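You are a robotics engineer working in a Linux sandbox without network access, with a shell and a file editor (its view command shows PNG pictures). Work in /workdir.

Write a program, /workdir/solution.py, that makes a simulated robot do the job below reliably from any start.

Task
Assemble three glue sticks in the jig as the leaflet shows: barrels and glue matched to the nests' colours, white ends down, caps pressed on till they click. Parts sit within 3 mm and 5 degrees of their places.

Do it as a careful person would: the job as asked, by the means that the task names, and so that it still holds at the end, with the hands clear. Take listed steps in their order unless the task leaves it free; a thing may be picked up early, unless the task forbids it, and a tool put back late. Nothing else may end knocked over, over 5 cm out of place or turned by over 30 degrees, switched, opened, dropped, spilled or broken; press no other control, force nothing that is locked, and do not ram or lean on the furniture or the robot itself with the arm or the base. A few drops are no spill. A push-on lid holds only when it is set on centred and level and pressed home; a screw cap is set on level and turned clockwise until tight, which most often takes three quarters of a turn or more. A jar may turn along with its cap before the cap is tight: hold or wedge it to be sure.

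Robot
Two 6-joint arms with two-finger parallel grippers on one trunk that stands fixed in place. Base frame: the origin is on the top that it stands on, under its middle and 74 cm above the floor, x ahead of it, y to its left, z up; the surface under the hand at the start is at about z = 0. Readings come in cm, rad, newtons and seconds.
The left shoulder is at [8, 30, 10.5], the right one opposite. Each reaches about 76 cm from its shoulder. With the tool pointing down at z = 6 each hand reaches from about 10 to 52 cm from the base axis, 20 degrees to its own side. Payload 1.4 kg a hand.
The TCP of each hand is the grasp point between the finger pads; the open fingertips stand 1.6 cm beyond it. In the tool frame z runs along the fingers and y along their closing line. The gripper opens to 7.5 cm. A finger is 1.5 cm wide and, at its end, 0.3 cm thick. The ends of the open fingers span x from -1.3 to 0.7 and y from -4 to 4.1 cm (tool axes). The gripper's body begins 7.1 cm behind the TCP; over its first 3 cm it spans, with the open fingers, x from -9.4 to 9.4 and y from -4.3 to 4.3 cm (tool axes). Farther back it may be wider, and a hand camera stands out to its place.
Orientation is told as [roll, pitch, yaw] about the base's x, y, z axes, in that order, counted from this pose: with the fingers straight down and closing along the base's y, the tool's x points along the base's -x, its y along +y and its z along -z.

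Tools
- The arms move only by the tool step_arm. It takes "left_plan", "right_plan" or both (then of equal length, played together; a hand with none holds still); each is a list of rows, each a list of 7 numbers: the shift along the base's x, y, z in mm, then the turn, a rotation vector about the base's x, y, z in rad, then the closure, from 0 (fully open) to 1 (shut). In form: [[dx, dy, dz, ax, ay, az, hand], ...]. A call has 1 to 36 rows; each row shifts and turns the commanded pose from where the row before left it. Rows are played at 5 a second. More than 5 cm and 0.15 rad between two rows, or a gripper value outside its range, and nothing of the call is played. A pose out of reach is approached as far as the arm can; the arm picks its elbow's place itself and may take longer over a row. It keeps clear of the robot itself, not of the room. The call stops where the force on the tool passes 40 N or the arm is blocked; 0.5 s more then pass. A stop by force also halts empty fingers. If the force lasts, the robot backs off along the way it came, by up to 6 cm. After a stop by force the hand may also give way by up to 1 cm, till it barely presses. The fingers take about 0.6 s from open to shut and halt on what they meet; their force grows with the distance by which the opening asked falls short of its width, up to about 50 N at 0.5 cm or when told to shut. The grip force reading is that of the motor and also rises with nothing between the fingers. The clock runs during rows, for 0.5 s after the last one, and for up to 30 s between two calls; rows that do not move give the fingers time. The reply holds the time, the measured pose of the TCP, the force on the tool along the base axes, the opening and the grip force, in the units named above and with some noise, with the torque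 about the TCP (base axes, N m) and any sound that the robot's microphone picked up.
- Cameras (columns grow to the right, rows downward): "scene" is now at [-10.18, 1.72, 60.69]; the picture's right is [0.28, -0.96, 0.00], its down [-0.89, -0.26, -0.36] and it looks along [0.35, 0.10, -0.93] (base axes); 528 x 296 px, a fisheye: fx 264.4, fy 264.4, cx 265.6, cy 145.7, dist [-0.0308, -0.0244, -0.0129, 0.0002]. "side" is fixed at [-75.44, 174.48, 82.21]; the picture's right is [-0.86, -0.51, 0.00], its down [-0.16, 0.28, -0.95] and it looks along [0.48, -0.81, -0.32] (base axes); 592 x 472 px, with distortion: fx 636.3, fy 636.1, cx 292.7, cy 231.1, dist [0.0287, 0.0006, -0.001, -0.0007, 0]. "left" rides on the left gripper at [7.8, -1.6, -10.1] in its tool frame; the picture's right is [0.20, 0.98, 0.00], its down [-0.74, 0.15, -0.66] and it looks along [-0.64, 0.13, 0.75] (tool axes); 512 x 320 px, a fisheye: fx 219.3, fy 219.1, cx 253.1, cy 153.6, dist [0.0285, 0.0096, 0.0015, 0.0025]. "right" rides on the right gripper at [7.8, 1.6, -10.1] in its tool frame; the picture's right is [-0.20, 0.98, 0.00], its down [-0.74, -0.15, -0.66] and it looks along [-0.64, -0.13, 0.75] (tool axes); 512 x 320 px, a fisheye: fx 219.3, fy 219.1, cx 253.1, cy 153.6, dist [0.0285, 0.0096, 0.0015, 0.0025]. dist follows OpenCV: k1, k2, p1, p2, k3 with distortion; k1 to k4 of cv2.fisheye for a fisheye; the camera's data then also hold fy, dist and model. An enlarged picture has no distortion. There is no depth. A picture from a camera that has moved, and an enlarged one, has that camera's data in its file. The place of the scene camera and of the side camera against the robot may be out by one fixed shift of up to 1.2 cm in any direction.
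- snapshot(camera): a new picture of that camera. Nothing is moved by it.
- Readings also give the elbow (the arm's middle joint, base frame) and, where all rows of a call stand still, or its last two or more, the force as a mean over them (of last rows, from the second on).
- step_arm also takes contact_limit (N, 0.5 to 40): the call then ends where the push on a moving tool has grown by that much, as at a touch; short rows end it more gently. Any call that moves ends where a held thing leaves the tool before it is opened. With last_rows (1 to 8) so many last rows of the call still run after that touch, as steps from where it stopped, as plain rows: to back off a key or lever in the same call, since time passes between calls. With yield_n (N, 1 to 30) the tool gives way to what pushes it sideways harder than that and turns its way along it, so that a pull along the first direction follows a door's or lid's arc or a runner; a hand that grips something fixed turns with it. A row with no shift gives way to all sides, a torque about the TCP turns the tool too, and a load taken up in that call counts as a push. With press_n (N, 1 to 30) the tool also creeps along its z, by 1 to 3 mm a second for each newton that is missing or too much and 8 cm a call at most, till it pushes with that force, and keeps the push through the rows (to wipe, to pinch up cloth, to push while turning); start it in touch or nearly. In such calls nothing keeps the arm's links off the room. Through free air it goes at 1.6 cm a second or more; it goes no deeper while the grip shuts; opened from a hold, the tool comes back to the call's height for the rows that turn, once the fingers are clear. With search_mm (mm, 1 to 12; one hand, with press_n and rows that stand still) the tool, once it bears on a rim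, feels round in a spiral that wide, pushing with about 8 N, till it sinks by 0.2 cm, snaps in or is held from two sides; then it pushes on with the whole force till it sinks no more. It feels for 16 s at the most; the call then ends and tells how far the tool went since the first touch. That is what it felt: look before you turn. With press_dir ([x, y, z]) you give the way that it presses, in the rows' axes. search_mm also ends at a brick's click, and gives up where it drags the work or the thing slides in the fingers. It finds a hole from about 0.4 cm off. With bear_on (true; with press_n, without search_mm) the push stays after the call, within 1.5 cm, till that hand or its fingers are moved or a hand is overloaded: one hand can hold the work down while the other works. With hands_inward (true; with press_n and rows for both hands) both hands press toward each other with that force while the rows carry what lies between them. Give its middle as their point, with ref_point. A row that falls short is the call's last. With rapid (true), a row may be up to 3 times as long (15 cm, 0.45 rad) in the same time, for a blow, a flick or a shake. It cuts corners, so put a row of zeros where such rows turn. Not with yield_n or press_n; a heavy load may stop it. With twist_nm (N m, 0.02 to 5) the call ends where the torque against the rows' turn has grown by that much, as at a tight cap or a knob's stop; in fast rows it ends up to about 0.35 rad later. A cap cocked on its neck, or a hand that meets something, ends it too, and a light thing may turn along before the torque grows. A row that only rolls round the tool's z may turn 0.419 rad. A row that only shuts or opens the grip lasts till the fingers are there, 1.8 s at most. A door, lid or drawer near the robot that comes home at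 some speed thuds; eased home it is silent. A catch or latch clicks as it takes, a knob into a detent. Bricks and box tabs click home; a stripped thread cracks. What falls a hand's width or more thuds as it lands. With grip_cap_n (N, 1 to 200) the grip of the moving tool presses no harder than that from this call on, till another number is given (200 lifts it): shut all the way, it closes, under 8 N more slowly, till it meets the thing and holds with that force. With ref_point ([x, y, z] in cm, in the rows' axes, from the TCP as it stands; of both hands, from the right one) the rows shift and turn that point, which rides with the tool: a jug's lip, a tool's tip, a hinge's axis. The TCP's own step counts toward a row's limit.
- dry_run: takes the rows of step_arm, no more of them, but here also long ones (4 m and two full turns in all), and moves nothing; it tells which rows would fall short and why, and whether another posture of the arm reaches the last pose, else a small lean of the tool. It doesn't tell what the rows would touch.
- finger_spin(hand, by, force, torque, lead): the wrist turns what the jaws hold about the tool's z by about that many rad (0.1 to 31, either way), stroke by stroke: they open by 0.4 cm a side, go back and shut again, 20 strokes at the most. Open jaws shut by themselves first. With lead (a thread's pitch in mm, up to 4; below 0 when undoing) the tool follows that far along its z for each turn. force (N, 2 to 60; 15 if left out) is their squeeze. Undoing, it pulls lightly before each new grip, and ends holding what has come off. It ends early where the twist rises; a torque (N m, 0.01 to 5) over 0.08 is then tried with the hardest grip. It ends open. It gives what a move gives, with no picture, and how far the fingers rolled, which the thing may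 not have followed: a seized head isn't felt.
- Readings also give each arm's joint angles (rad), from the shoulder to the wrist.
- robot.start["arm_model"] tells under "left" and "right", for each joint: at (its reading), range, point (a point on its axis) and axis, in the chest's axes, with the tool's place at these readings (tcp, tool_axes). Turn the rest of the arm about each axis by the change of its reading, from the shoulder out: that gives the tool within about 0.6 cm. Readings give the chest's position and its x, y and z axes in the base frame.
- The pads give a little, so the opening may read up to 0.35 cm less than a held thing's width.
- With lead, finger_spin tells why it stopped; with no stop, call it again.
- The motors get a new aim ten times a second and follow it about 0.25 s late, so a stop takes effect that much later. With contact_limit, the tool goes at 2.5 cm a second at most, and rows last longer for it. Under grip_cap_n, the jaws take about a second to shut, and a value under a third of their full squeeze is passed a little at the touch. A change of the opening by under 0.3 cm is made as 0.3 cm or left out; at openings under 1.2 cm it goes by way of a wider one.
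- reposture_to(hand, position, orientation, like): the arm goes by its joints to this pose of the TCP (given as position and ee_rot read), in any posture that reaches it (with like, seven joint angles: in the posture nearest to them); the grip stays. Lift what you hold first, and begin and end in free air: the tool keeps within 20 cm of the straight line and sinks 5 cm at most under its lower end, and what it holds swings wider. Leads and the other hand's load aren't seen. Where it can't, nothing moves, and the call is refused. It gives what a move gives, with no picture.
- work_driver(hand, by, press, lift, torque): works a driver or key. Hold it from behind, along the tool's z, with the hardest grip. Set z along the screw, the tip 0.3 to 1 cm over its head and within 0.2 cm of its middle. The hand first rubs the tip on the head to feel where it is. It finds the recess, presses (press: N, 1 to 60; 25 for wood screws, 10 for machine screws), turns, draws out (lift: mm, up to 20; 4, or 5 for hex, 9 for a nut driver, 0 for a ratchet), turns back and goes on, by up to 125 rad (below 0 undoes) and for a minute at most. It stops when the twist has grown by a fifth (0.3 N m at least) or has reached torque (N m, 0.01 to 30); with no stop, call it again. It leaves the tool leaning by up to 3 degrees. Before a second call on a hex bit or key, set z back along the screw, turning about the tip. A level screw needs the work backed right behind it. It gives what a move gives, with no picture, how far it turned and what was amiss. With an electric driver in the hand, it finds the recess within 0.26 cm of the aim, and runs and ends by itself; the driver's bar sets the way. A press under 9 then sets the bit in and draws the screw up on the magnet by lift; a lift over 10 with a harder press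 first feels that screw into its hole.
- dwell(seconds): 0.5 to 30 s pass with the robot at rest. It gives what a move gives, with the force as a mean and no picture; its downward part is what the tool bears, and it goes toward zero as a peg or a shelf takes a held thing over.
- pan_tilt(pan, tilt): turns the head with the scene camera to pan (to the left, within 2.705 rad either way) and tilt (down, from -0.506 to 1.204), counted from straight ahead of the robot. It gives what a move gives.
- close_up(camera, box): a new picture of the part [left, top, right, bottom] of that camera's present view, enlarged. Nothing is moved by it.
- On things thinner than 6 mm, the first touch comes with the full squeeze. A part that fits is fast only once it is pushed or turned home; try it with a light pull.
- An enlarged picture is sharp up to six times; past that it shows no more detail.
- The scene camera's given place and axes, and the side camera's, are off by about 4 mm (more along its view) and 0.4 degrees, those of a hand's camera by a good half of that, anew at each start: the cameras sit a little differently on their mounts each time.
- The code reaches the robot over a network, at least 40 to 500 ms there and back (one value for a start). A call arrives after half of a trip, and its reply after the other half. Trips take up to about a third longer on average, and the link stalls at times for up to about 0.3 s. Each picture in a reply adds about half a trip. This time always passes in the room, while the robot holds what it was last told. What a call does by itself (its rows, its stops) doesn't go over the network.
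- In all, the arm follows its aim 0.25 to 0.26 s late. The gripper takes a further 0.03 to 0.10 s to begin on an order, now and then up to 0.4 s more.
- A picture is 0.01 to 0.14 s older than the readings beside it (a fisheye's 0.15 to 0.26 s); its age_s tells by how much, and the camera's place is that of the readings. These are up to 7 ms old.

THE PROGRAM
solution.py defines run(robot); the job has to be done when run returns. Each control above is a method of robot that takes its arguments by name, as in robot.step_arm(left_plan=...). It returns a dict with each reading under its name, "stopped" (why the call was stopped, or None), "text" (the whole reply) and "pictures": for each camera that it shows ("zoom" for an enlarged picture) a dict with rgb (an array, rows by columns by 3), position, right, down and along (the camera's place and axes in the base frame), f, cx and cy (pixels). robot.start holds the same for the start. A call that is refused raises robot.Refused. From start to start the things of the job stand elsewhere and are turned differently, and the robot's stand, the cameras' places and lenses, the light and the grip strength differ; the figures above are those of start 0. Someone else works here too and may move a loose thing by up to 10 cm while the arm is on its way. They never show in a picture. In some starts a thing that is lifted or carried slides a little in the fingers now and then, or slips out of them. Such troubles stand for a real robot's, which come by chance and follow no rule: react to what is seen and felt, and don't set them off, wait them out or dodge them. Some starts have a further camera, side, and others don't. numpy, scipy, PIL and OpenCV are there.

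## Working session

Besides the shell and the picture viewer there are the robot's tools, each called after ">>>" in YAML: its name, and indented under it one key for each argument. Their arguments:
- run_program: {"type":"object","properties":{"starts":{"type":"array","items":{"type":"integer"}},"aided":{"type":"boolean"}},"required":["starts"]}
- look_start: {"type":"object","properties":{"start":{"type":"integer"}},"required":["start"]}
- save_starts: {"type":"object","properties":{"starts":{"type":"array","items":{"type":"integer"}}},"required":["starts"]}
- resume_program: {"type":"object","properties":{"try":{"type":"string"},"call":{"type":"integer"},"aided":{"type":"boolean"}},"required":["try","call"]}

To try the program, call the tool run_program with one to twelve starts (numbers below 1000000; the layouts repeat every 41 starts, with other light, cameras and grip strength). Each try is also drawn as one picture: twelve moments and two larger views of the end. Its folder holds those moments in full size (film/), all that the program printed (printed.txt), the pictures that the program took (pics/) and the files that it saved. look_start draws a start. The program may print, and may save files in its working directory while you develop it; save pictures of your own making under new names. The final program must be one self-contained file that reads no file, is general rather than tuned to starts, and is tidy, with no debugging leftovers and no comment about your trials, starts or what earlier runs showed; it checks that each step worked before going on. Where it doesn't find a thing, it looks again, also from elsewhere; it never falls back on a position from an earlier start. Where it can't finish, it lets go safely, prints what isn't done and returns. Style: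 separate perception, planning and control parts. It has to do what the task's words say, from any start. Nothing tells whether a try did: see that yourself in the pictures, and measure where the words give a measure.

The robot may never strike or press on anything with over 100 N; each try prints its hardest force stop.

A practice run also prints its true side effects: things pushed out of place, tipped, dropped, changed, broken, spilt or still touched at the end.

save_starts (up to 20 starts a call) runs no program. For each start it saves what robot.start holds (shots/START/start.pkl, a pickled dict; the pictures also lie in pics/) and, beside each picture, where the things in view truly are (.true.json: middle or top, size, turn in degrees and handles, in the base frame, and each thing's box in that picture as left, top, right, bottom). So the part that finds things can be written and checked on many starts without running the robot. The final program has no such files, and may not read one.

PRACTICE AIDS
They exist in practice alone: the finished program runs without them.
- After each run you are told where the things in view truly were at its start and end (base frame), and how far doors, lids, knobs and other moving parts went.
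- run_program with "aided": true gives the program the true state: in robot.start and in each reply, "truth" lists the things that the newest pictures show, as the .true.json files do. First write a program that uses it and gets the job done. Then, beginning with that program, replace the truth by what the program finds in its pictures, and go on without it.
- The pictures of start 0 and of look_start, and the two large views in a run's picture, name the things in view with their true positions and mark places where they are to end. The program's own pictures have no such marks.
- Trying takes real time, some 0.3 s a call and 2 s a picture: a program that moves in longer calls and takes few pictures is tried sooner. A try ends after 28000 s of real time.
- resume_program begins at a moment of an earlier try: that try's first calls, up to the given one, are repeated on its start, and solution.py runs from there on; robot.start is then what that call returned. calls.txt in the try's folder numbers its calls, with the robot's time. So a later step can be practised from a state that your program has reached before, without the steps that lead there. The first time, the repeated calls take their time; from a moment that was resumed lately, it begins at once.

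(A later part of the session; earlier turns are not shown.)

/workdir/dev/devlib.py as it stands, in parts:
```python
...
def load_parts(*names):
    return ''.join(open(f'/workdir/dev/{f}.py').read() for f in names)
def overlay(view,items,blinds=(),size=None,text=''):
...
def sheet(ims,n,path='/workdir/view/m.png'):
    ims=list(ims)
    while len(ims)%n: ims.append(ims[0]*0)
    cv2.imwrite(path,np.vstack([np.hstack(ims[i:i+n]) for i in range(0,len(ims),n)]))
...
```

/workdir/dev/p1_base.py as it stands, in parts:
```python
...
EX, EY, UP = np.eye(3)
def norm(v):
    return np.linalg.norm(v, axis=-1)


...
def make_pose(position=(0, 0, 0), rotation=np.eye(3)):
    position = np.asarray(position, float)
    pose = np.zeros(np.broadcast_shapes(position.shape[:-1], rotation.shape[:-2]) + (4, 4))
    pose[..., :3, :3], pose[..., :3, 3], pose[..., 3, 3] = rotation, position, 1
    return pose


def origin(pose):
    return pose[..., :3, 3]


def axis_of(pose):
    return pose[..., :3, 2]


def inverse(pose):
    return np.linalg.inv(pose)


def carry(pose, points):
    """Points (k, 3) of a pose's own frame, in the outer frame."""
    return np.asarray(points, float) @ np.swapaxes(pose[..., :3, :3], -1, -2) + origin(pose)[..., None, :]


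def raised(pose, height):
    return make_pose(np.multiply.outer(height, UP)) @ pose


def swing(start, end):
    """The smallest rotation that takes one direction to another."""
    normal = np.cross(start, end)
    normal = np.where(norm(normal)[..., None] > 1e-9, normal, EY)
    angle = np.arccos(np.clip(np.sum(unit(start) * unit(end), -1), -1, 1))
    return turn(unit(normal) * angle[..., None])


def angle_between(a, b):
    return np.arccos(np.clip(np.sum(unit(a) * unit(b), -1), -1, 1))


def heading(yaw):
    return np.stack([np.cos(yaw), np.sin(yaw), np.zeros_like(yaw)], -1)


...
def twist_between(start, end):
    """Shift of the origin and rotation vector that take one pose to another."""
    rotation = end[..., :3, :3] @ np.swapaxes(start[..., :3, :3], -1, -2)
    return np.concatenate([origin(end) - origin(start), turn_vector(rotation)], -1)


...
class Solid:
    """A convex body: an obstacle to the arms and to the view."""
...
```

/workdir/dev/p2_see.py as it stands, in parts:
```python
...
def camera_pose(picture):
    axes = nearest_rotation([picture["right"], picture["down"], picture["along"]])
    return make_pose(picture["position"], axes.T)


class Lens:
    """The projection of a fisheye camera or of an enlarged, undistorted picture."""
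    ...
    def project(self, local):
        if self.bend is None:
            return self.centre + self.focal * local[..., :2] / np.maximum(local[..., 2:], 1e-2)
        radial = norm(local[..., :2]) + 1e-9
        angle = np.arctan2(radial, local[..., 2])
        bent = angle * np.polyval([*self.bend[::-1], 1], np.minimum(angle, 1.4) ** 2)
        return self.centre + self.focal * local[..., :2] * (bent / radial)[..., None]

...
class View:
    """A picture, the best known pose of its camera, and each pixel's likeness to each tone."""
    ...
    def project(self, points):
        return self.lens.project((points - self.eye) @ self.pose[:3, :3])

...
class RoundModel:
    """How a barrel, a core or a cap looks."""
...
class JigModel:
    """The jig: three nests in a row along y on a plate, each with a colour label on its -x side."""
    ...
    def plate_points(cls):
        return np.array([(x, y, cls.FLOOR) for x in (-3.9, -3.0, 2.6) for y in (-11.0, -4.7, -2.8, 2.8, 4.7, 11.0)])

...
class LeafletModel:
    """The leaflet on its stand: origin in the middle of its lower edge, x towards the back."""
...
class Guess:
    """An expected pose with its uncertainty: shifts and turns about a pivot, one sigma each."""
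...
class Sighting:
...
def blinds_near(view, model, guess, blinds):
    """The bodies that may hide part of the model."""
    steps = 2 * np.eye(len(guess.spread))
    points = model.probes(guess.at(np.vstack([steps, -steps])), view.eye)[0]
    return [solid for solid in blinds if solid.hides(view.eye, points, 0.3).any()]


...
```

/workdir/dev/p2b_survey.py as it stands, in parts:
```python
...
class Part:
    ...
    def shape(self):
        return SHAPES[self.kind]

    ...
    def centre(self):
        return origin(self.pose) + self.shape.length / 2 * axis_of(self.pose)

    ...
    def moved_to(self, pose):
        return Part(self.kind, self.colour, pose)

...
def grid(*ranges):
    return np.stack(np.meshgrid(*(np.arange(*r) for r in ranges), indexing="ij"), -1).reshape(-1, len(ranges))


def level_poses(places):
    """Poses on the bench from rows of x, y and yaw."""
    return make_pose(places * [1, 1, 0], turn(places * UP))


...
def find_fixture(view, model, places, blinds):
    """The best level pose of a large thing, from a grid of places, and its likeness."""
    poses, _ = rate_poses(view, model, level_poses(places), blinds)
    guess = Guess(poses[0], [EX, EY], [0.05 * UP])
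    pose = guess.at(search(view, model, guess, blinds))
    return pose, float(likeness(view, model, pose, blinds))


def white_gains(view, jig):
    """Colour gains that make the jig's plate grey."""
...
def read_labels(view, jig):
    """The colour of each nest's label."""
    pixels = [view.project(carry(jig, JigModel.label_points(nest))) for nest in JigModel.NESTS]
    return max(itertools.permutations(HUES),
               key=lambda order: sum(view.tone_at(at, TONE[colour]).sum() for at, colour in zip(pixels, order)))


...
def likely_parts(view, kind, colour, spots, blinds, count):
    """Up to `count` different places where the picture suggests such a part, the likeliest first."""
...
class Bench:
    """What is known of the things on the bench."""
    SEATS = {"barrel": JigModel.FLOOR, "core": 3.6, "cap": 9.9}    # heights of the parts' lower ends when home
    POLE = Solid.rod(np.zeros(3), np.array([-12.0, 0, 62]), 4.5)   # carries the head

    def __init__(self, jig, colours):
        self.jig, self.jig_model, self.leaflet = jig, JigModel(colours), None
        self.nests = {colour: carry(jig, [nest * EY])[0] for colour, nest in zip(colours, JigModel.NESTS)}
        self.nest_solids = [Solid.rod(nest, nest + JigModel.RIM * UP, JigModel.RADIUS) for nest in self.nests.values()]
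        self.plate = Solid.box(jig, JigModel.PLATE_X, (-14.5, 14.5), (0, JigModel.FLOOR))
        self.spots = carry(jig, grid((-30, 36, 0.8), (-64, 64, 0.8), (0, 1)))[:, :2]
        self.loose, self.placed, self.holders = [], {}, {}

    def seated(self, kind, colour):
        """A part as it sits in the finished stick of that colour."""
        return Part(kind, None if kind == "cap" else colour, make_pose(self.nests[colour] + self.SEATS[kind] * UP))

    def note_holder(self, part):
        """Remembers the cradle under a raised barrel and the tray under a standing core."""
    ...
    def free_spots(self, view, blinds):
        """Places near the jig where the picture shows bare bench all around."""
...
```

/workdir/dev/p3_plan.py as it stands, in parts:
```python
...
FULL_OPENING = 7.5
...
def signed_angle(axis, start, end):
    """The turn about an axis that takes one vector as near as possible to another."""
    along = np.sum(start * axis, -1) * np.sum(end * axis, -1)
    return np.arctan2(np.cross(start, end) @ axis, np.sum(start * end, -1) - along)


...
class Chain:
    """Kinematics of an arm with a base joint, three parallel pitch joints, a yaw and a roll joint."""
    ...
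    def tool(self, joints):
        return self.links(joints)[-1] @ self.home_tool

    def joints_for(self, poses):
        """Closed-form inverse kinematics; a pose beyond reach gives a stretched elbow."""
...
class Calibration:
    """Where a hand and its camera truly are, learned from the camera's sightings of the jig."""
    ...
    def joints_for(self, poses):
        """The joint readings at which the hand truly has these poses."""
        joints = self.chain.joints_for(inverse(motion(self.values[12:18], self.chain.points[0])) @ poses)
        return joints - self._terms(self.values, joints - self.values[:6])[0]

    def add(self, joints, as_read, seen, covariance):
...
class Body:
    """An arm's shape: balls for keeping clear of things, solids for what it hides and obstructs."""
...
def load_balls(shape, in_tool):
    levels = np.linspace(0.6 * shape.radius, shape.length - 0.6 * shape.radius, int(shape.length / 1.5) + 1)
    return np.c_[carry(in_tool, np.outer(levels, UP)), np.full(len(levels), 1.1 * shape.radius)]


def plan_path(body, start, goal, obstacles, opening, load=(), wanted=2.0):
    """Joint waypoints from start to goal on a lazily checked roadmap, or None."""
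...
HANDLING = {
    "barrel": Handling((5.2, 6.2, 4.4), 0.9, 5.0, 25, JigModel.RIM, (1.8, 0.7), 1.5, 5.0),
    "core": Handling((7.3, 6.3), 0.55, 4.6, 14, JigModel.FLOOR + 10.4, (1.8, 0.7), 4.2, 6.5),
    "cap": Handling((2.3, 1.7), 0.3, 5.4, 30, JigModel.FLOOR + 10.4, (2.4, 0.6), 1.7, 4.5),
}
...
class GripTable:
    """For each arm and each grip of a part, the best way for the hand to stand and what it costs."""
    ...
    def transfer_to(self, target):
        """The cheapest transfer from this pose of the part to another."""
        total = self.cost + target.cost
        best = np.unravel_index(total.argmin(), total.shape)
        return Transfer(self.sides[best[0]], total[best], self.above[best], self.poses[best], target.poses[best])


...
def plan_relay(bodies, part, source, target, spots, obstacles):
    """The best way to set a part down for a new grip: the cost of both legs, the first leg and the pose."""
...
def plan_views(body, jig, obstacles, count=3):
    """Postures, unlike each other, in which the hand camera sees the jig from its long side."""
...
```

```bash
cd /workdir; cat > dev/p4_ctrl.py <<'EOF'
# ======================================================================================
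# Control
# ======================================================================================

class Setback(Exception):
    """A step did not work; the bench has to be looked at anew."""


class Camera:
    """Takes whole pictures and close-ups; `correct` turns a camera pose as read into the true one."""

    def __init__(self, robot, name, correct):
        self.robot, self.name, self.correct = robot, name, correct
        self.lens, self.gains = Lens(robot.start["pictures"][name]), np.ones(3)

    def whole(self):
        return self._view(self.robot.snapshot(camera=self.name)["pictures"][self.name])

    def close_up(self, pose, points, margin):
        """An enlarged view of some points and what lies within `margin` of them, for the camera at `pose`."""
        local = carry(inverse(pose), points)
        pixels = self.lens.project(np.vstack([local + margin * way for way in (EX, -EX, EY, -EY)]))
        pixels = np.clip(pixels, 0, self.lens.size - 1)
        side = np.clip(np.ptp(pixels, axis=0).max(), 86, self.lens.size.min() - 1)
        corner = np.clip((pixels.min(0) + pixels.max(0) - side) / 2, 0, self.lens.size - 1 - side)
        box = [int(value) for value in (*corner, *(corner + side))]
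        return self._view(self.robot.close_up(camera=self.name, box=box)["pictures"]["zoom"])

    def _view(self, picture):
        return View(picture, self.correct(camera_pose(picture)), self.gains)


class Head:
    """The scene camera; its error of place is found from the jig."""
    TILT = 0.95

    def __init__(self, robot):
        self.robot, self.pan, self.error = robot, None, np.eye(4)
        self.camera = Camera(robot, "scene", lambda as_read: self.error @ as_read)

    def face(self, pan):
        if pan != self.pan:
            self.robot.pan_tilt(pan=pan, tilt=self.TILT)
            self.pan = pan


class Arm:
    """Moves one arm in true poses, as its calibration gives them."""
    ROW_SHIFT, ROW_TURN, MAX_ROWS = 3.6, 0.13, 36
    TUCKED = (-0.3, 1.85, 1.2, np.pi / 2, 0.0)    # joints from the shoulder on
    PARKED = (0.45, 1.45, 0.9, np.pi / 2, 0.0)

    def __init__(self, robot, side):
        self.robot, self.side, self.reading, self.closure = robot, side, robot.start, 0.0
        self.chain = Chain(robot.start, side)
        self.calibration = Calibration(self.chain)
        self.body = Body(self.calibration, inverse(self.as_read) @ camera_pose(robot.start["pictures"][side]))
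        self.camera = Camera(robot, side, lambda as_read: self.calibration.camera(self.joints, as_read))

    def read(self, name):
        return np.array(self.reading[f"{self.side}_{name}"], float)

    @property
    def joints(self):
        return self.read("joint angles")[self.chain.used]

    @property
    def width(self):
        return float(self.read("grip_width"))

    @property
    def as_read(self):
        rotation = Rotation.from_euler("xyz", self.read("ee_rot")).as_matrix()
        return make_pose(self.read("position"), rotation @ np.diag([-1.0, 1.0, -1.0]))

    @property
    def pose(self):
        return self.calibration.correction(self.joints) @ self.as_read

    @property
    def camera_as_read(self):
        return self.as_read @ self.body.camera_in_tool

    def look(self, points, margin):
        return self.camera.close_up(self.camera.correct(self.camera_as_read), points, margin)

    def fingers(self):
        return self.body.fingers(self.pose, self.width + 0.1)

    def solids(self):
        return [self.body.pedestal, self.body.mount, *self.body.solids(self.joints, self.width)]

    def posture(self, azimuth, joints):
        """Joints with the arm swung to an azimuth, counted to its own side."""
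        outward = heading(np.copysign(azimuth, self.chain.points[0][1]))
        swung = signed_angle(self.chain.axes[0], self.chain.wrist - self.chain.points[0], outward)
        return np.array([self.chain.home[0] + swung, *joints])

    def play(self, twists, rest=0, **options):
        """Plays rows of shifts and turns, then `rest` still rows; tells whether nothing stopped them."""
        twists = np.vstack([np.reshape(twists, (-1, 6)), np.zeros((rest, 6))])
        rows = np.c_[10 * twists[:, :3], twists[:, 3:], np.full(len(twists), self.closure)]
        for chunk in np.array_split(rows, -(-len(rows) // self.MAX_ROWS)):
            self.reading = self.robot.step_arm(**{f"{self.side}_plan": chunk.tolist()}, **options)
            if self.reading["stopped"]:
                return False
        return True

    def follow(self, waypoints):
        """Moves through joint waypoints, easing in and out."""
        corners = np.vstack([self.joints, waypoints])
        dense = np.vstack([np.linspace(a, b, 60) for a, b in zip(corners, corners[1:])])
        poses = self.chain.tool(dense)
        steps = twist_between(poses[:-1], poses[1:])
        effort = np.max([norm(steps[:, :3]) / self.ROW_SHIFT, norm(steps[:, 3:]) / self.ROW_TURN,
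                         np.abs(np.diff(dense, axis=0)).max(1) / self.ROW_TURN], 0)
        progress = np.r_[0, np.cumsum(effort)]
        pace = np.r_[0.3, 0.65, np.ones(max(int(progress[-1]) - 1, 1)), 0.65, 0.3]
        marks = np.r_[0, np.cumsum(pace)] * progress[-1] / pace.sum()
        poses = self.chain.tool(np.transpose([np.interp(marks, progress, column) for column in dense.T]))
        if not self.play(twist_between(poses[:-1], poses[1:])):
            raise Setback(f"the {self.side} arm was stopped on its way: {self.reading['stopped']}")

    def travel(self, goal, obstacles, load=()):
        """Moves to a posture on a way that keeps clear of the obstacles."""
        for wanted in (2.5, 1.2):
            path = plan_path(self.body, self.joints, goal, obstacles, self.width, load, wanted)
            if path is not None:
                return self.follow(path)
        raise Setback(f"the {self.side} arm finds no free way")

    def miss(self, target):
        """The twist, in read poses, that is left to a true pose."""
        correction = self.calibration.correction(self.calibration.joints_for(target))
        return twist_between(self.as_read, inverse(correction) @ target)

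    def move(self, target, stride=1.5, **options):
        """Moves in a straight line; tells whether nothing stopped it."""
        twist = self.miss(target)
        count = int(max(norm(twist[:3]) / stride, norm(twist[3:]) / 0.07)) + 1
        return self.play([twist / count] * count, **options)

    def settle(self, target, point, tolerance, tries=8):
        """Works against the joints' friction until a point of the hand's frame is where the target has it."""
        for _ in range(tries):
            off = norm(carry(target, [point]) - carry(self.pose, [point]))[0]
            if off < tolerance and norm(self.miss(target)[3:]) < 0.012:
                return
            if not self.move(target):
                raise Setback(f"the {self.side} hand was stopped: {self.reading['stopped']}")

    def open(self, width):
        self.closure = 1 - width / FULL_OPENING
        self.play([], rest=2)

    def shut(self, force):
        self.closure = 1.0
        self.play([], rest=5, grip_cap_n=force)


EOF
cat > dev/p5_task.py <<'EOF'
# ======================================================================================
# The job
# ======================================================================================

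KINDS = ("barrel", "core", "cap")
VIEWPOINTS = ((0.0, 2.2), (0.45, 2.45), (-0.45, 1.9))    # pan of the head, azimuth of the parked arms


class Lookout:
    """Keeps the knowledge of the bench up to date with the head camera."""

    def __init__(self, head, arms):
        self.head, self.arms, self.bench, self.staging = head, arms, None, []

    def robot_solids(self):
        return [Bench.POLE, *itertools.chain(*(arm.solids() for arm in self.arms.values()))]

    def find_jig(self):
        """Finds the jig, reads its labels, and corrects the camera's place and colours by it."""
        camera, blinds = self.head.camera, self.robot_solids()
        view = camera.whole()
        rough, _ = find_fixture(view, JigModel(), grid((16, 44, 0.9), (-40, 40, 0.9), (-0.4, 0.45, 0.1)), blinds)
        view = camera.close_up(view.pose, carry(rough, JigModel.plate_points()), 4)
        guess = Guess(rough, 0.7 * np.eye(3), [0.004 * EX, 0.004 * EY, 0.04 * UP])
        seen = locate(view, JigModel(), guess, blinds)
        if not seen.sure:
            return False
        jig = level_poses(np.array([*origin(seen.pose)[:2], np.arctan2(seen.pose[1, 0], seen.pose[0, 0])]))
        self.bench, camera.gains = Bench(jig, read_labels(view, seen.pose)), white_gains(view, seen.pose)
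        self.head.error = make_pose(origin(jig) - origin(seen.pose))
        return True

    def survey(self):
        """Finds the leaflet and the parts that are still loose."""
        bench, view, blinds = self.bench, self.head.camera.whole(), self.robot_solids()
        places = grid((26, 58, 1.2), (-46, 46, 1.5), (-0.6, 0.65, 0.075))
        leaflet, score = find_fixture(view, LeafletModel(), places, blinds + bench.nest_solids)
        if score > 0.45:
            bench.leaflet = leaflet
        known, bench.loose = bench.loose, []
        for kind in KINDS:
            missing = [colour for colour in bench.nests if (kind, colour) not in bench.placed]
            for colour, count in [(None, len(missing))] if kind == "cap" else [(colour, 1) for colour in missing]:
                self._find_parts(view, kind, colour, count, known, blinds)
        self.staging = bench.free_spots(view, blinds + bench.solids())

    def _find_parts(self, view, kind, colour, count, known, blinds):
        bench, goal = self.bench, len(self.bench.loose) + count
        for rough in likely_parts(view, kind, colour, bench.spots, blinds + bench.solids(), 2 * count + 2 if count else 0):
            if len(bench.loose) == goal:
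                break
            if any(norm(rough.centre - part.centre) < 2 for part in bench.loose):
                continue
            part = next((part for part in known if str(part) == str(rough) and norm(part.centre - rough.centre) < 1
                         and angle_between(axis_of(part.pose), axis_of(rough.pose)) < 0.3), None)
            if part is None:
                near = self.head.camera.close_up(view.pose, [rough.centre], 8)
                guess = rough.guess(0.6, 0.2 if rough.upright else 0.5, 0.012, 0.15)
                seen = locate(near, rough.model, guess, blinds + bench.solids())
                if not seen.sure:
                    continue
                part = rough.moved_to(seen.pose)
            bench.loose.append(part)
            bench.note_holder(part)

    def is_home(self, kind, colour):
        """Whether the part is seen sitting where it belongs."""
        part = self.bench.seated(kind, colour)
        view = self.head.camera.whole()
        view = self.head.camera.close_up(view.pose, [self.bench.nests[colour] + 7 * UP], 7)
        seen = locate(view, part.model, part.guess(0.15, 0.5, 0.02), self.robot_solids() + self.bench.solids())
        return True


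class Hand:
    """What one arm does with a part."""

    def __init__(self, arm, other, bench):
        self.arm, self.other, self.bench = arm, other, bench
        self.part = self.in_tool = None

    def obstacles(self, *without):
        return self.bench.obstacles(*without) + self.other.solids()

    def travel(self, pose):
        load = load_balls(self.part.shape, self.in_tool) if self.part else ()
        self.arm.travel(self.arm.calibration.joints_for(pose), self.obstacles(), load)

    def calibrate(self):
        """Learns the arm's errors from a few views of the jig."""
        arm, jig, good = self.arm, self.bench.jig, 0
        for joints in plan_views(arm.body, jig, self.obstacles(), 6):
            arm.travel(joints, self.obstacles())
            doubt = 0.3 if good else 1.0
            view = arm.look(carry(jig, JigModel.plate_points()), 2 + 3 * doubt)
            guess = Guess(jig, 0.9 * doubt * np.eye(3), 0.045 * doubt * np.eye(3), view.eye)
            seen = locate(view, self.bench.jig_model, guess, arm.fingers() + [part.solid for part in self.bench.loose])
            if seen.sure and seen.support > 0.7:
                arm.calibration.add(arm.joints, arm.camera_as_read, jig @ inverse(seen.pose) @ view.pose, seen.covariance)
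                arm.camera.gains = arm.camera.gains if good else white_gains(view, seen.pose)
                good += 1
            if good == 3:
                break
        if not good:
            raise Setback(f"the {arm.side} hand's camera does not find the jig")

    def sight(self, part, across):
        """The part where the hand's camera finds it."""
        view = self.arm.look(carry(part.pose, [(0, 0, 0), (0, 0, part.shape.length)]), part.shape.radius + 2.5 * across)
        guess = part.guess(across, 0.25, 0.015, 0.1 * across)
        seen = locate(view, part.model, guess, self.arm.fingers() + self.bench.solids(part))
        if not seen.sure:
            raise Setback(f"the {part} is not where it was")
        return seen.pose

    def take(self, part, transfer):
        """Goes to the part, finds it from close by, grips it and lifts it."""
        arm, handling = self.arm, HANDLING[part.kind]
        arm.open(handling.opening)
        self.travel(transfer.above)
        above, grasp = inverse(part.pose) @ transfer.above, inverse(part.pose) @ transfer.grasp
        part.pose = self.sight(part, 0.7)
        arm.settle(part.pose @ above, np.zeros(3), 0.2, tries=3)
        part.pose = self.sight(part, 0.3)
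        if not arm.move(raised(part.pose @ grasp, 1.2), contact_limit=12):
            raise Setback(f"the hand met something above the {part}")
        arm.settle(part.pose @ grasp, np.zeros(3), 0.12, tries=4)
        arm.shut(handling.force)
        self.bench.loose = [other for other in self.bench.loose if other is not part]
        self.part, self.in_tool = part, inverse(grasp)
        self.check_grip()
        arm.move(part.pose @ above)
        self.check_grip()

    def check_grip(self):
        if abs(self.arm.width + 0.15 - 2 * self.part.shape.radius) > 0.35:
            part, self.part = self.part, None
            raise Setback(f"the {part} is not in the fingers")

    def held(self):
        return self.part.moved_to(self.arm.pose @ self.in_tool)

    def measure_grip(self, view, blinds, doubt):
        """Finds how the part sits in the fingers."""
        hand = self.arm.pose
        x, y, z = hand[:3, :3].T
        lean = np.cross(y, axis_of(self.held().pose))
        guess = Guess(self.held().pose, [0.3 * doubt * x, 0.15 * y, 0.3 * doubt * z], [0.04 * doubt * y, 0.012 * lean], origin(hand))
        seen = locate(view, self.part.model, guess, self.arm.fingers() + blinds)
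        if seen.sure:
            self.in_tool = inverse(hand) @ seen.pose
        return seen.sure

    def hand_pose_for(self, pose):
        """The hand pose, near the present one, that gives the held part this foot and axis."""
        now = self.held().pose
        return make_pose(origin(pose), swing(axis_of(now), axis_of(pose)) @ now[:3, :3]) @ inverse(self.in_tool)

    def find_mouth(self, view, colour):
        """The middle of the rim that the held part goes into or over, as the view has it."""
        bench, mouth = self.bench, self.bench.nests[colour] + HANDLING[self.part.kind].mouth * UP
        blinds = self.arm.fingers() + [self.held().solid]
        if self.part.kind == "barrel":
            pose, model = bench.jig, bench.jig_model
            blinds += [part.solid for part in [*bench.placed.values(), *bench.loose]]
        else:
            barrel = bench.placed["barrel", colour]
            pose, model = barrel.pose, barrel.model
            blinds += bench.solids(barrel)
        seen = locate(view, model, Guess(pose, np.diag([0.2, 0.2, 0.12]), 0.005 * np.eye(3), mouth), blinds)
        return carry(seen.pose @ inverse(pose), [mouth])[0] if seen.sure else None

    def line_up(self, colour):
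        """Brings the part's lower end over the mouth by eye, step by step; returns the mouth."""
        arm, handling = self.arm, HANDLING[self.part.kind]
        mouth = self.bench.nests[colour] + handling.mouth * UP
        for gap in (*handling.gaps, handling.gaps[-1], handling.gaps[-1]):
            held = self.held()
            view = arm.look([mouth - 2.5 * UP, *carry(held.pose, [(0, 0, 0), (0, 0, held.shape.length)])], 2.6)
            gripped, seen = self.measure_grip(view, [], 1.0), self.find_mouth(view, colour)
            mouth = mouth if seen is None else seen
            off = origin(self.held().pose) - mouth
            if gripped and seen is not None and norm(off[:2]) < 0.06 and off[2] < handling.gaps[-1] + 0.3:
                break
            arm.settle(self.hand_pose_for(make_pose(mouth + gap * UP)), origin(self.in_tool), 0.04)
            self.check_grip()
        return mouth

    def lower(self, foot, limit):
        """Lowers the part's lower end straight down to a point; tells by how much it stays above it."""
        arm = self.arm
        for _ in range(14):
            height = (origin(self.held().pose) - foot)[2]
            if height < 0.15:
                break
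            stride = 0.45 if height > HANDLING[self.part.kind].depth - 0.8 else 1.0
            if not arm.move(self.hand_pose_for(make_pose(foot + max(height - stride, 0) * UP)), 0.5, contact_limit=limit):
                break
            if (origin(self.held().pose) - foot)[2] > height - 0.1 and arm.read("force")[2] > limit:
                break
        return (origin(self.held().pose) - foot)[2]

    def press(self, foot):
        """Presses the cap down until it clicks."""
        arm = self.arm
        for _ in range(14):
            twist = arm.miss(self.hand_pose_for(make_pose(foot)))
            twist[2] = -0.45
            stopped = not arm.play([twist], rest=2)
            if "click" in arm.reading["text"] or stopped or arm.read("force")[2] > 34:
                break
        clicked = "click" in arm.reading["text"]
        for _ in range(10):
            if arm.read("force")[2] < 4:
                break
            twist = arm.miss(self.hand_pose_for(make_pose(foot)))
            twist[2] = 0.6
            arm.play([twist])
        return clicked

    def put_in(self, colour, release):
        """Carries the part to its stick, puts it in or on, and withdraws."""
        arm, handling = self.arm, HANDLING[self.part.kind]
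        self.measure_grip(arm.look([origin(arm.pose), origin(self.held().pose)], 4), [], 1.5)
        self.travel(raised(release, handling.rise))
        self.check_grip()
        mouth = self.line_up(colour)
        short = self.lower(mouth - handling.depth * UP, 8)
        if self.part.kind == "cap":
            self.press(mouth - handling.depth * UP)
        elif short > handling.depth - 0.8:
            arm.move(raised(arm.pose, 2))
            raise Setback(f"the {self.part} does not go in")
        self.let_go(handling.rise)

    def set_down(self, pose, release):
        """Puts the part down on the bench."""
        self.travel(raised(release, 3))
        self.check_grip()
        self.measure_grip(self.arm.look([origin(self.arm.pose), origin(self.held().pose)], 4), [], 1.5)
        self.arm.settle(self.hand_pose_for(raised(pose, 0.7)), np.zeros(3), 0.15, tries=3)
        self.arm.move(self.hand_pose_for(raised(pose, -0.4)), 0.25, contact_limit=4)
        self.bench.loose.append(self.part.moved_to(pose))
        self.let_go(3.5)

    def let_go(self, rise):
        self.arm.open(HANDLING[self.part.kind].opening)
        self.part = None
        self.arm.move(raised(self.arm.pose, rise))

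    def park(self, azimuth):
        goal = self.arm.posture(azimuth, Arm.PARKED)
        if np.abs(goal - self.arm.joints).max() > 0.1:
            self.arm.travel(goal, self.obstacles())


class Job:
    """The order of the work and the answers to setbacks."""

    def __init__(self, robot):
        self.head, self.arms = Head(robot), {side: Arm(robot, side) for side in ("left", "right")}
        self.lookout, self.hands = Lookout(self.head, self.arms), {}

    @property
    def bench(self):
        return self.lookout.bench

    def prepare(self):
        pan, azimuth = VIEWPOINTS[0]
        self.head.face(pan)
        for arm in self.arms.values():
            arm.follow([[arm.joints[0], *Arm.TUCKED], arm.posture(azimuth, Arm.TUCKED), arm.posture(azimuth, Arm.PARKED)])
        if not self.lookout.find_jig():
            raise Setback("the jig is not found")
        self.lookout.survey()
        left, right = self.arms.values()
        self.hands = {"left": Hand(left, right, self.bench), "right": Hand(right, left, self.bench)}
        for hand in self.hands.values():
            hand.calibrate()
            hand.park(azimuth)

    def stand_back(self):
        for hand in self.hands.values():
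            hand.park(VIEWPOINTS[0][1])

    def fit(self, kind, colour):
        """One attempt to bring a part home, or to a place from which it can be."""
        bench, handling = self.bench, HANDLING[kind]
        parts = [part for part in bench.loose if part.kind == kind and part.colour in (colour, None)]
        if not parts:
            raise Setback(f"no {kind} is found for the {colour} stick")
        bodies = {side: arm.body for side, arm in self.arms.items()}
        under = [bench.placed[below, colour] for below in KINDS[:2] if kind == "cap"]
        inside = parts[0].moved_to(make_pose(bench.nests[colour] + (handling.mouth - handling.depth) * UP))
        target = GripTable(bodies, inside, {side: hand.obstacles(*under) for side, hand in self.hands.items()}, True)
        around = [{side: hand.obstacles(part) for side, hand in self.hands.items()} for part in parts]
        sources = [GripTable(bodies, part, obstacles) for part, obstacles in zip(parts, around)]
        part, source, obstacles = min(zip(parts, sources, around), key=lambda option: option[1].transfer_to(target).cost)
        transfer, stage = source.transfer_to(target), None
        if transfer.cost > 4.5:
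            cost, first, pose = plan_relay(bodies, part, source, target, self.lookout.staging, obstacles)
            if cost + 1.5 < transfer.cost:
                transfer, stage = first, pose
        if not np.isfinite(transfer.cost):
            raise Setback(f"no hand can bring the {part} to the jig")
        hand = self.hands[transfer.side]
        hand.take(part, transfer)
        if stage is None:
            hand.put_in(colour, transfer.release)
            bench.placed[kind, colour] = bench.seated(kind, colour)
        else:
            hand.set_down(stage, transfer.release)

    def assemble(self):
        for kind in KINDS:
            for colour in sorted(self.bench.nests, key=lambda colour: self.bench.nests[colour][1]):
                for _ in range(4):
                    self.lookout.survey()
                    try:
                        self.fit(kind, colour)
                    except Setback as setback:
                        print(f"Setback: {setback}")
                        for hand in self.hands.values():
                            if hand.part:
                                return
                    self.stand_back()
                    if (kind, colour) in self.bench.placed:
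                        part = self.bench.placed.pop((kind, colour))
                        self.lookout.is_home(kind, colour)
                        self.bench.placed[kind, colour] = part
                        break
                else:
                    return


def run(robot):
    job = Job(robot)
    job.prepare()
    job.assemble()
EOF
cat > dev/p9_dev.py <<'EOF'


# ---------------- development wrapper (not part of the final program) ----------------
import pickle as _pk, builtins as _bi, traceback as _tb, sys as _sys
np.set_printoptions(precision=2,suppress=True,linewidth=220)
_out=open('out.txt','w');_LOG=dict(calls=[],fits=[]);_STATE=dict(n=0,t=0.0,truth=None,pic=None)
def dbg(*a): _bi.print(f"[{_STATE['n']:4d} {_STATE['t']:5.0f}]",*a,file=_out,flush=True)
def print(*a): dbg('PRINT',*a);_bi.print(f"[{_STATE['n']}]",*a)
_STD=('clock','left_','right_','chest','head pan')
class _Rec:
    def __init__(s,robot): s._r=robot;s.start=robot.start;s.Refused=robot.Refused
    def __getattr__(s,name):
        f=getattr(s._r,name)
        def call(**kw):
            r=f(**kw);_STATE['n']+=1;_STATE['t']=r.get('clock',_STATE['t'])
            if r.get('truth'): _STATE['truth']=r['truth']
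            pics={k:{a:b for a,b in v.items() if a!='rgb'} for k,v in r.get('pictures',{}).items()}
            if pics: _STATE['pic']=(_STATE['n'],list(pics)[0],list(pics.values())[0])
            _LOG['calls'].append((_STATE['n'],name,kw,{k:v for k,v in r.items() if k not in('pictures','arm_model')},pics))
            ex=[l for l in r['text'].split('\n') if not l.startswith(_STD) and 'joints allow' not in l and l.strip()]
            if ex and not pics: dbg('   >>',name,' | '.join(ex)[:400])
            return r
        return call
_View_init=View.__init__
def _vi(s,picture,pose,gains): _View_init(s,picture,pose,gains);s.pic=_STATE['pic'];s.gains=gains;s.truth=_STATE['truth']
View.__init__=_vi
_RM_init=RoundModel.__init__
def _ri(s,kind,colour): _RM_init(s,kind,colour);s.key=(kind,colour)
RoundModel.__init__=_ri
def _true_part(truth,kind,colour,near):
    c=[t for t in truth or [] if t['name'].endswith(kind) and (colour is None or t['name'].startswith(colour))]
    return min(c,key=lambda t:norm(np.array(t['centre'])-near)) if c else None
_locate=locate
def locate(view,model,guess,blinds=()):
    S=_locate(view,model,guess,blinds);key=getattr(model,'key',None) or ('jig',model.colours);who=_sys._getframe(1).f_code.co_name
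    _LOG['fits'].append(dict(who=who,pic=view.pic,pose=view.pose,gains=view.gains,key=key,guess=(guess.pose,guess.pivot,guess.spread),
        blinds=[(b.normals.astype('f4'),b.offsets.astype('f4')) for b in blinds_near(view,model,guess,blinds)],result=vars(S),truth=view.truth,t=_STATE['t']))
    tw=twist_between(guess.pose,S.pose);extra=''
    if key[0]=='jig' and who=='find_jig': _STATE['J']=S.pose
    if key[0]!='jig':
        c=origin(S.pose)+model.shape.length/2*axis_of(S.pose);t=_true_part(view.truth,*key,c)
        extra=f' centre {c} tilt {np.degrees(angle_between(axis_of(S.pose),UP)):.1f}'
        if t: extra+=f" true {t['centre']} {t['tilt']}"
    dbg(f"  {'ok ' if S.sure else 'NO '}{who} {key[0]} {key[1] if key[0]!='jig' else ''} like {S.likeness:.2f} sup {S.support:.2f} n {S.count} d {tw[:3]} {np.degrees(norm(tw[3:])):.1f}deg{extra}")
    return S
def _trace(cls,name,show=lambda s,a,r:''):
    f=getattr(cls,name)
    def g(s,*a,**k):
        try: r=f(s,*a,**k)
        except Setback as e: dbg(f'{name} raised',e);raise
        dbg(name,show(s,a,r));return r
    setattr(cls,name,g)
_trace(Lookout,'find_jig',lambda s,a,r:(r,s.bench and origin(s.bench.jig),s.bench and round(s.bench.jig[1,0],4),s.bench and s.bench.jig_model.colours,s.head.camera.gains,origin(s.head.error)))
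_trace(Lookout,'survey',lambda s,a,r:(f'leaflet {None if s.bench.leaflet is None else np.r_[origin(s.bench.leaflet)[:2],np.degrees(s.bench.leaflet[1,0])]} spots {len(s.staging)} '+'; '.join(f'{p} {p.centre.round(1)}' for p in s.bench.loose)))
_trace(Hand,'calibrate',lambda s,a,r:(np.degrees(s.arm.calibration.values[:6]),s.arm.camera.gains))
_trace(Hand,'take',lambda s,a,r:f'{s.arm.side} {a[0]} cost {a[1].cost:.1f} w {s.arm.width} gamma {np.degrees(angle_between(-axis_of(s.in_tool),UP)):.0f} in_tool {origin(s.in_tool)}')
_trace(Hand,'line_up',lambda s,a,r:f'off {origin(s.held().pose)-r} tilt {np.degrees(angle_between(axis_of(s.held().pose),UP)):.1f} mouth-nest {r-s.bench.nests[a[0]]} in_tool {origin(s.in_tool)}')
_trace(Hand,'lower',lambda s,a,r:f'short {r:.2f} off {origin(s.held().pose)-a[0]} F {s.arm.read("force")}')
_trace(Hand,'press',lambda s,a,r:f'{r} off {origin(s.held().pose)-a[0]} F {s.arm.read("force")}')
_trace(Hand,'set_down',lambda s,a,r:f'{origin(a[0])} {axis_of(a[0])}')
_settle=Arm.settle
def _st(s,target,point,*a,**k):
    n=_STATE['n'];_settle(s,target,point,*a,**k);dbg('    settle',_STATE['n']-n,'calls, off mm',10*(carry(s.pose,[point])-carry(target,[point]))[0],f'{np.degrees(norm(s.miss(target)[3:])):.1f}deg')
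Arm.settle=_st
_run=run
def run(robot):
    _LOG['start']={k:v for k,v in robot.start.items() if k!='pictures'};_LOG['start']['pictures']={k:{a:(b if a!='rgb' else np.zeros(np.shape(b)[:2]+(0,))) for a,b in v.items()} for k,v in robot.start['pictures'].items()}
    try: _run(_Rec(robot))
    except Exception:
        dbg(_tb.format_exc());_bi.print(_tb.format_exc()[-900:])
    finally: _pk.dump(_LOG,open('log.pkl','wb'))
EOF
cat > dev/build.sh <<'EOF'
#!/bin/bash
cd /workdir/dev
cat p1_base.py p2_see.py p2b_survey.py p3_plan.py p4_ctrl.py p5_task.py > ../final.py
if [ "$1" = final ]; then cp ../final.py ../solution.py; else cat ../final.py p9_dev.py > ../solution.py; fi
python3 -m py_compile ../solution.py && wc -l ../solution.py
EOF
chmod +x dev/build.sh; dev/build.sh
```

```text
1589 ../solution.py
```

>>> run_program:
  starts: [17]
  aided: true

```text
start 17: the program ran to its end; ended at 16 s after 5 calls; force stops 0; side effects: none; picture: runs/010_start17/film.png
truly, at the start (base frame, cm): yellow stick barrel middle [28.9, 22.5, 2.6], turned -90.0 degrees; yellow glue core middle [15.3, -15.8, 4.8], turned -94.0 degrees; purple stick barrel middle [28.9, 35.5, 2.6], turned -90.0 degrees; purple glue core middle [14.8, -21.8, 4.8], turned -94.0 degrees; blue stick barrel middle [28.9, 29.0, 2.6], turned -90.0 degrees; blue glue core middle [15.7, -9.8, 4.8], turned -94.0 degrees; jumbo stick cap middle [30.4, -25.7, 1.9], turned -80.0 degrees; jumbo stick cap middle [31.5, -31.6, 1.9], turned -80.0 degrees; jumbo stick cap middle [32.6, -37.5, 1.9], turned -80.0 degrees; stick cap tray middle [31.5, -31.6, 0.6], turned -80.0 degrees; glue core tray middle [15.3, -15.8, 0.6], turned -94.0 degrees; leaflet middle [58.2, 0.0, 13.3],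 turned -89.0 degrees
truly, at the end (base frame, cm): yellow stick barrel middle [28.9, 22.5, 2.6], turned -90.0 degrees; yellow glue core middle [15.3, -15.8, 4.8], turned -94.0 degrees; purple stick barrel middle [28.9, 35.5, 2.6], turned -90.0 degrees; purple glue core middle [14.8, -21.8, 4.8], turned -94.0 degrees; blue stick barrel middle [28.9, 29.0, 2.6], turned -90.0 degrees; blue glue core middle [15.7, -9.8, 4.8], turned -94.0 degrees; jumbo stick cap middle [30.4, -25.7, 1.9], turned -80.0 degrees; jumbo stick cap middle [31.5, -31.6, 1.9], turned -80.0 degrees; jumbo stick cap middle [32.6, -37.5, 1.9], turned -80.0 degrees
Traceback (most recent call last):
  File "solution.py", line 1586, in run
    try: _run(_Rec(robot))
         ~~~~^^^^^^^^^^^^^
  File "solution.py", line 1517, in run
    job.prepare()
    ~~~~~~~~~~~^^
  File "solution.py", line 1453, in prepare
    raise Setback("the jig is not found")
<run_path>.Setback: the jig is not found
```

```bash
cd /workdir; cat runs/010_start17/out.txt | cut -c1-250; ls runs/010_start17/pics; cat > dev/show.py <<'EOF'
# python3 dev/show.py RUNGLOB [filter-expr] [size] [cols] [refit]
exec(open('/workdir/dev/devlib.py').read());exec(load_parts('p1_base','p2_see','p2b_survey','p3_plan'))
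np.set_printoptions(precision=2,suppress=True,linewidth=200)
def load_run(g):
    run=sorted(glob.glob('/workdir/runs/'+g+'*'))[-1];return run,pickle.load(open(run+'/log.pkl','rb'))
def rebuild(run,f):
    n,name,meta=f['pic'];pic=dict(meta,rgb=cv2.imread(f'{run}/pics/{n:03d}_{name}.png')[:,:,::-1].copy())
    v=View(pic,f['pose'],f['gains']);m=JigModel(f['key'][1]) if f['key'][0]=='jig' else RoundModel(*f['key'])
    g=Guess(f['guess'][0],[],[],f['guess'][1]);g.spread=f['guess'][2];bl=[]
    for nn,oo in f['blinds']:
        b=Solid.__new__(Solid);b.normals,b.offsets=nn,oo;bl.append(b)
    return v,m,g,bl
if __name__=='__main__':
    run,L=load_run(sys.argv[1]);flt=sys.argv[2] if len(sys.argv)>2 else 'True';size=int(sys.argv[3]) if len(sys.argv)>3 else 320;cols=int(sys.argv[4]) if len(sys.argv)>4 else 1600//size
    ims=[]
    for f in L['fits']:
        S=Sighting(**f['result']);n=f['pic'][0];who=f['who'];kind,colour=f['key'];sure=S.sure
        if not eval(flt): continue
        v,m,g,bl=rebuild(run,f)
        if len(sys.argv)>5: S=locate(v,m,g,bl)
        ims.append(overlay(v,[(m,S.pose,(0,0,255) if S.sure else (255,0,255))],bl,size,f"{n} {who} {kind}\nl{S.likeness:.2f} s{S.support:.2f} n{S.count}"))
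    print(len(ims));sheet(ims[:30],min(cols,len(ims)))
EOF
python3 dev/show.py 010 True 528
```

```text
[   5    15]   NO find_jig jig  like 0.00 sup 0.00 n 0 d [0. 0. 0.] 0.0deg
[   5    15] find_jig (False, None, None, None, array([1., 1., 1.]), array([0., 0., 0.]))
[   5    15] Traceback (most recent call last):
  File "solution.py", line 1586, in run
    try: _run(_Rec(robot))
         ~~~~^^^^^^^^^^^^^
  File "solution.py", line 1517, in run
    job.prepare()
    ~~~~~~~~~~~^^
  File "solution.py", line 1453, in prepare
    raise Setback("the jig is not found")
<run_path>.Setback: the jig is not found

000_left.json
000_left.png
000_right.json
000_right.png
000_scene.json
000_scene.png
000_side.json
000_side.png
006_scene.json
006_scene.png
007_zoom.json
007_zoom.png[ WARN:0@0.275] global loadsave.cpp:275 findDecoder imread_('/workdir/runs/010_start17/pics/005_zoom.png'): can't open/read file: check file path/integrity
Traceback (most recent call last):
  File "/workdir/dev/show.py", line 19, in <module>
    v,m,g,bl=rebuild(run,f)
             ~~~~~~~^^^^^^^
  File "/workdir/dev/show.py", line 7, in rebuild
    n,name,meta=f['pic'];pic=dict(meta,rgb=cv2.imread(f'{run}/pics/{n:03d}_{name}.png')[:,:,::-1].copy())
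                                           ~~~~~~~~~~~~~~~~~~~~~~~~~~~~~~~~~~~~~~~~~~~~^^^^^^^^^^
TypeError: 'NoneType' object is not subscriptable
```

View /workdir/runs/010_start17/pics/004_scene.png

```text
The path /workdir/runs/010_start17/pics/004_scene.png does not exist. Please provide a valid path.
```

```bash
cd /workdir; cat runs/010_start17/calls.txt; cat runs/010_start17/pics/007_zoom.json; python3 -c "
import pickle
L=pickle.load(open('runs/010_start17/log.pkl','rb'))
for c in L['calls']: print(c[0],c[1],{k:(len(v) if 'plan' in k else v) for k,v in c[2].items()},c[3].get('clock'),c[3].get('left_joint angles'),c[3].get('right_joint angles'))
print(L['fits'][0]['guess'][0])
"
```

```text
1 1.2 s pan_tilt
2 8.0 s step_arm
3 14.8 s step_arm
4 14.9 s snapshot
5 16.2 s close_up
{"position": [-7.95, -0.01, 62.47], "right": [-0.0011, -1.0, 0.0], "down": [-0.8127, 0.0009, -0.5827], "along": [0.5827, -0.0006, -0.8127], "f": 1171.3, "cx": 259.3, "cy": 147.9, "age_s": 0.206}1 pan_tilt {'pan': 0.0, 'tilt': 0.95} 1.2 [0.007, 0.445, 0.0, 1.33, 1.382, 1.567, 0.009] [0.007, 0.464, 0.0, 1.279, 1.433, 1.566, 0.009]
2 step_arm {'left_plan': 31} 8.0 [-2.204, 0.442, 0.0, 1.456, 0.902, 1.571, -0.002] [0.007, 0.464, 0.0, 1.279, 1.433, 1.566, 0.009]
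3 step_arm {'right_plan': 31} 14.8 [-2.203, 0.44, 0.0, 1.456, 0.902, 1.571, -0.002] [-2.203, 0.438, 0.0, 1.459, 0.901, 1.566, -0.005]
4 snapshot {'camera': 'scene'} None None None
5 close_up {'camera': 'scene', 'box': [210, 114, 323, 226]} None None None
[[ 1.00000000e+00  2.10710764e-05  0.00000000e+00  2.86003812e+01]
 [-2.10710764e-05  1.00000000e+00  0.00000000e+00 -3.99684579e-01]
 [ 0.00000000e+00  0.00000000e+00  1.00000000e+00  0.00000000e+00]
 [ 0.00000000e+00  0.00000000e+00  0.00000000e+00  1.00000000e+00]]
```

View /workdir/runs/010_start17/pics/006_scene.png

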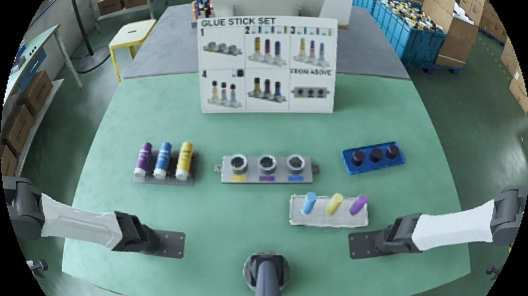

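```bash
cd /workdir; python3 - <<'EOF'
def sub(f,a,b):
    s=open(f).read();assert a in s,(f,a);open(f,'w').write(s.replace(a,b))
sub('dev/p2b_survey.py','''4.5)   # carries the head
''','''4.5)   # carries the head
    POLE_FOOT = Solid.rod(np.zeros(3), np.array([-5.0, 0, 26]), 5.5)
''')
sub('dev/p5_task.py','return [Bench.POLE, *itertools','return [Bench.POLE_FOOT, *itertools')
sub('dev/p9_dev.py',"if pics: _STATE['pic']=(_STATE['n'],list(pics)[0],list(pics.values())[0])","if pics: _STATE['k']=_STATE.get('k',-1)+1;_STATE['pic']=(_STATE['n'],_STATE['k'],list(pics.values())[0])")
sub('dev/show.py',"""    n,name,meta=f['pic'];pic=dict(meta,rgb=cv2.imread(f'{run}/pics/{n:03d}_{name}.png')[:,:,::-1].copy())""","""    n,k,meta=f['pic'];pic=dict(meta,rgb=cv2.imread(pic_files(run)[k])[:,:,::-1].copy())""")
sub('dev/show.py',"def rebuild(","""def pic_files(run):
    num=lambda p:int(os.path.basename(p).split('_')[0])
    return sorted([p for p in glob.glob(run+'/pics/*.png') if num(p)>0],key=num)
def rebuild(""")
EOF
cat > dev/sub.py <<'EOF'
def sub(f,a,b,n=1):
    f='/workdir/dev/'+f+'.py';s=open(f).read();assert s.count(a)>=1,('missing',f,a);assert n==0 or s.count(a)==n,('count',s.count(a),f,a);open(f,'w').write(s.replace(a,b))
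def between(f,a,b,new):
    f='/workdir/dev/'+f+'.py';s=open(f).read();i=s.index(a);j=s.index(b,i+1) if b else len(s);open(f,'w').write(s[:i]+new+s[j:])
EOF
dev/build.sh
```

```text
1590 ../solution.py
```

>>> run_program:
  starts: [17]
  aided: true

```text
start 17: the program ran to its end; ended at 129 s after 101 calls; force stops 0; side effects: jumbo blue barrel is still touched; picture: runs/011_start17/film.png
truly, at the start (base frame, cm): yellow stick barrel middle [28.9, 22.5, 2.6], turned -90.0 degrees; yellow glue core middle [15.3, -15.8, 4.8], turned -94.0 degrees; purple stick barrel middle [28.9, 35.5, 2.6], turned -90.0 degrees; purple glue core middle [14.8, -21.8, 4.8], turned -94.0 degrees; blue stick barrel middle [28.9, 29.0, 2.6], turned -90.0 degrees; blue glue core middle [15.7, -9.8, 4.8], turned -94.0 degrees; jumbo stick cap middle [30.4, -25.7, 1.9], turned -80.0 degrees; jumbo stick cap middle [31.5, -31.6, 1.9], turned -80.0 degrees; jumbo stick cap middle [32.6, -37.5, 1.9], turned -80.0 degrees; stick cap tray middle [31.5, -31.6, 0.6], turned -80.0 degrees; glue core tray middle [15.3, -15.8, 0.6], turned -94.0 degrees; leaflet middle [58.2, 0.0, 13.3], turned -89.0 degrees
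truly, at the end (base frame, cm): yellow stick barrel middle [28.9, 22.5, 2.6], turned -90.0 degrees; yellow glue core middle [15.3, -15.8, 4.8], turned -94.0 degrees; purple stick barrel middle [28.9, 35.5, 2.6], turned -90.0 degrees; purple glue core middle [14.8, -21.8, 4.8], turned -94.0 degrees; blue stick barrel middle [28.0, -7.3, 10.2], turned -149.0 degrees; blue glue core middle [15.7, -9.8, 4.8], turned -94.0 degrees; jumbo stick cap middle [30.4, -25.7, 1.9], turned -80.0 degrees; jumbo stick cap middle [31.5, -31.6, 1.9], turned -80.0 degrees; jumbo stick cap middle [32.6, -37.5, 1.9], turned -80.0 degrees; glue core tray middle [15.3, -15.8, 0.6], turned -94.0 degrees; stick cap tray middle [31.5, -31.6, 0.6], turned -80.0 degrees; leaflet middle [58.2, 0.0, 13.3], turned -89.0 degrees
[101] Setback: the blue barrel does not go in
```

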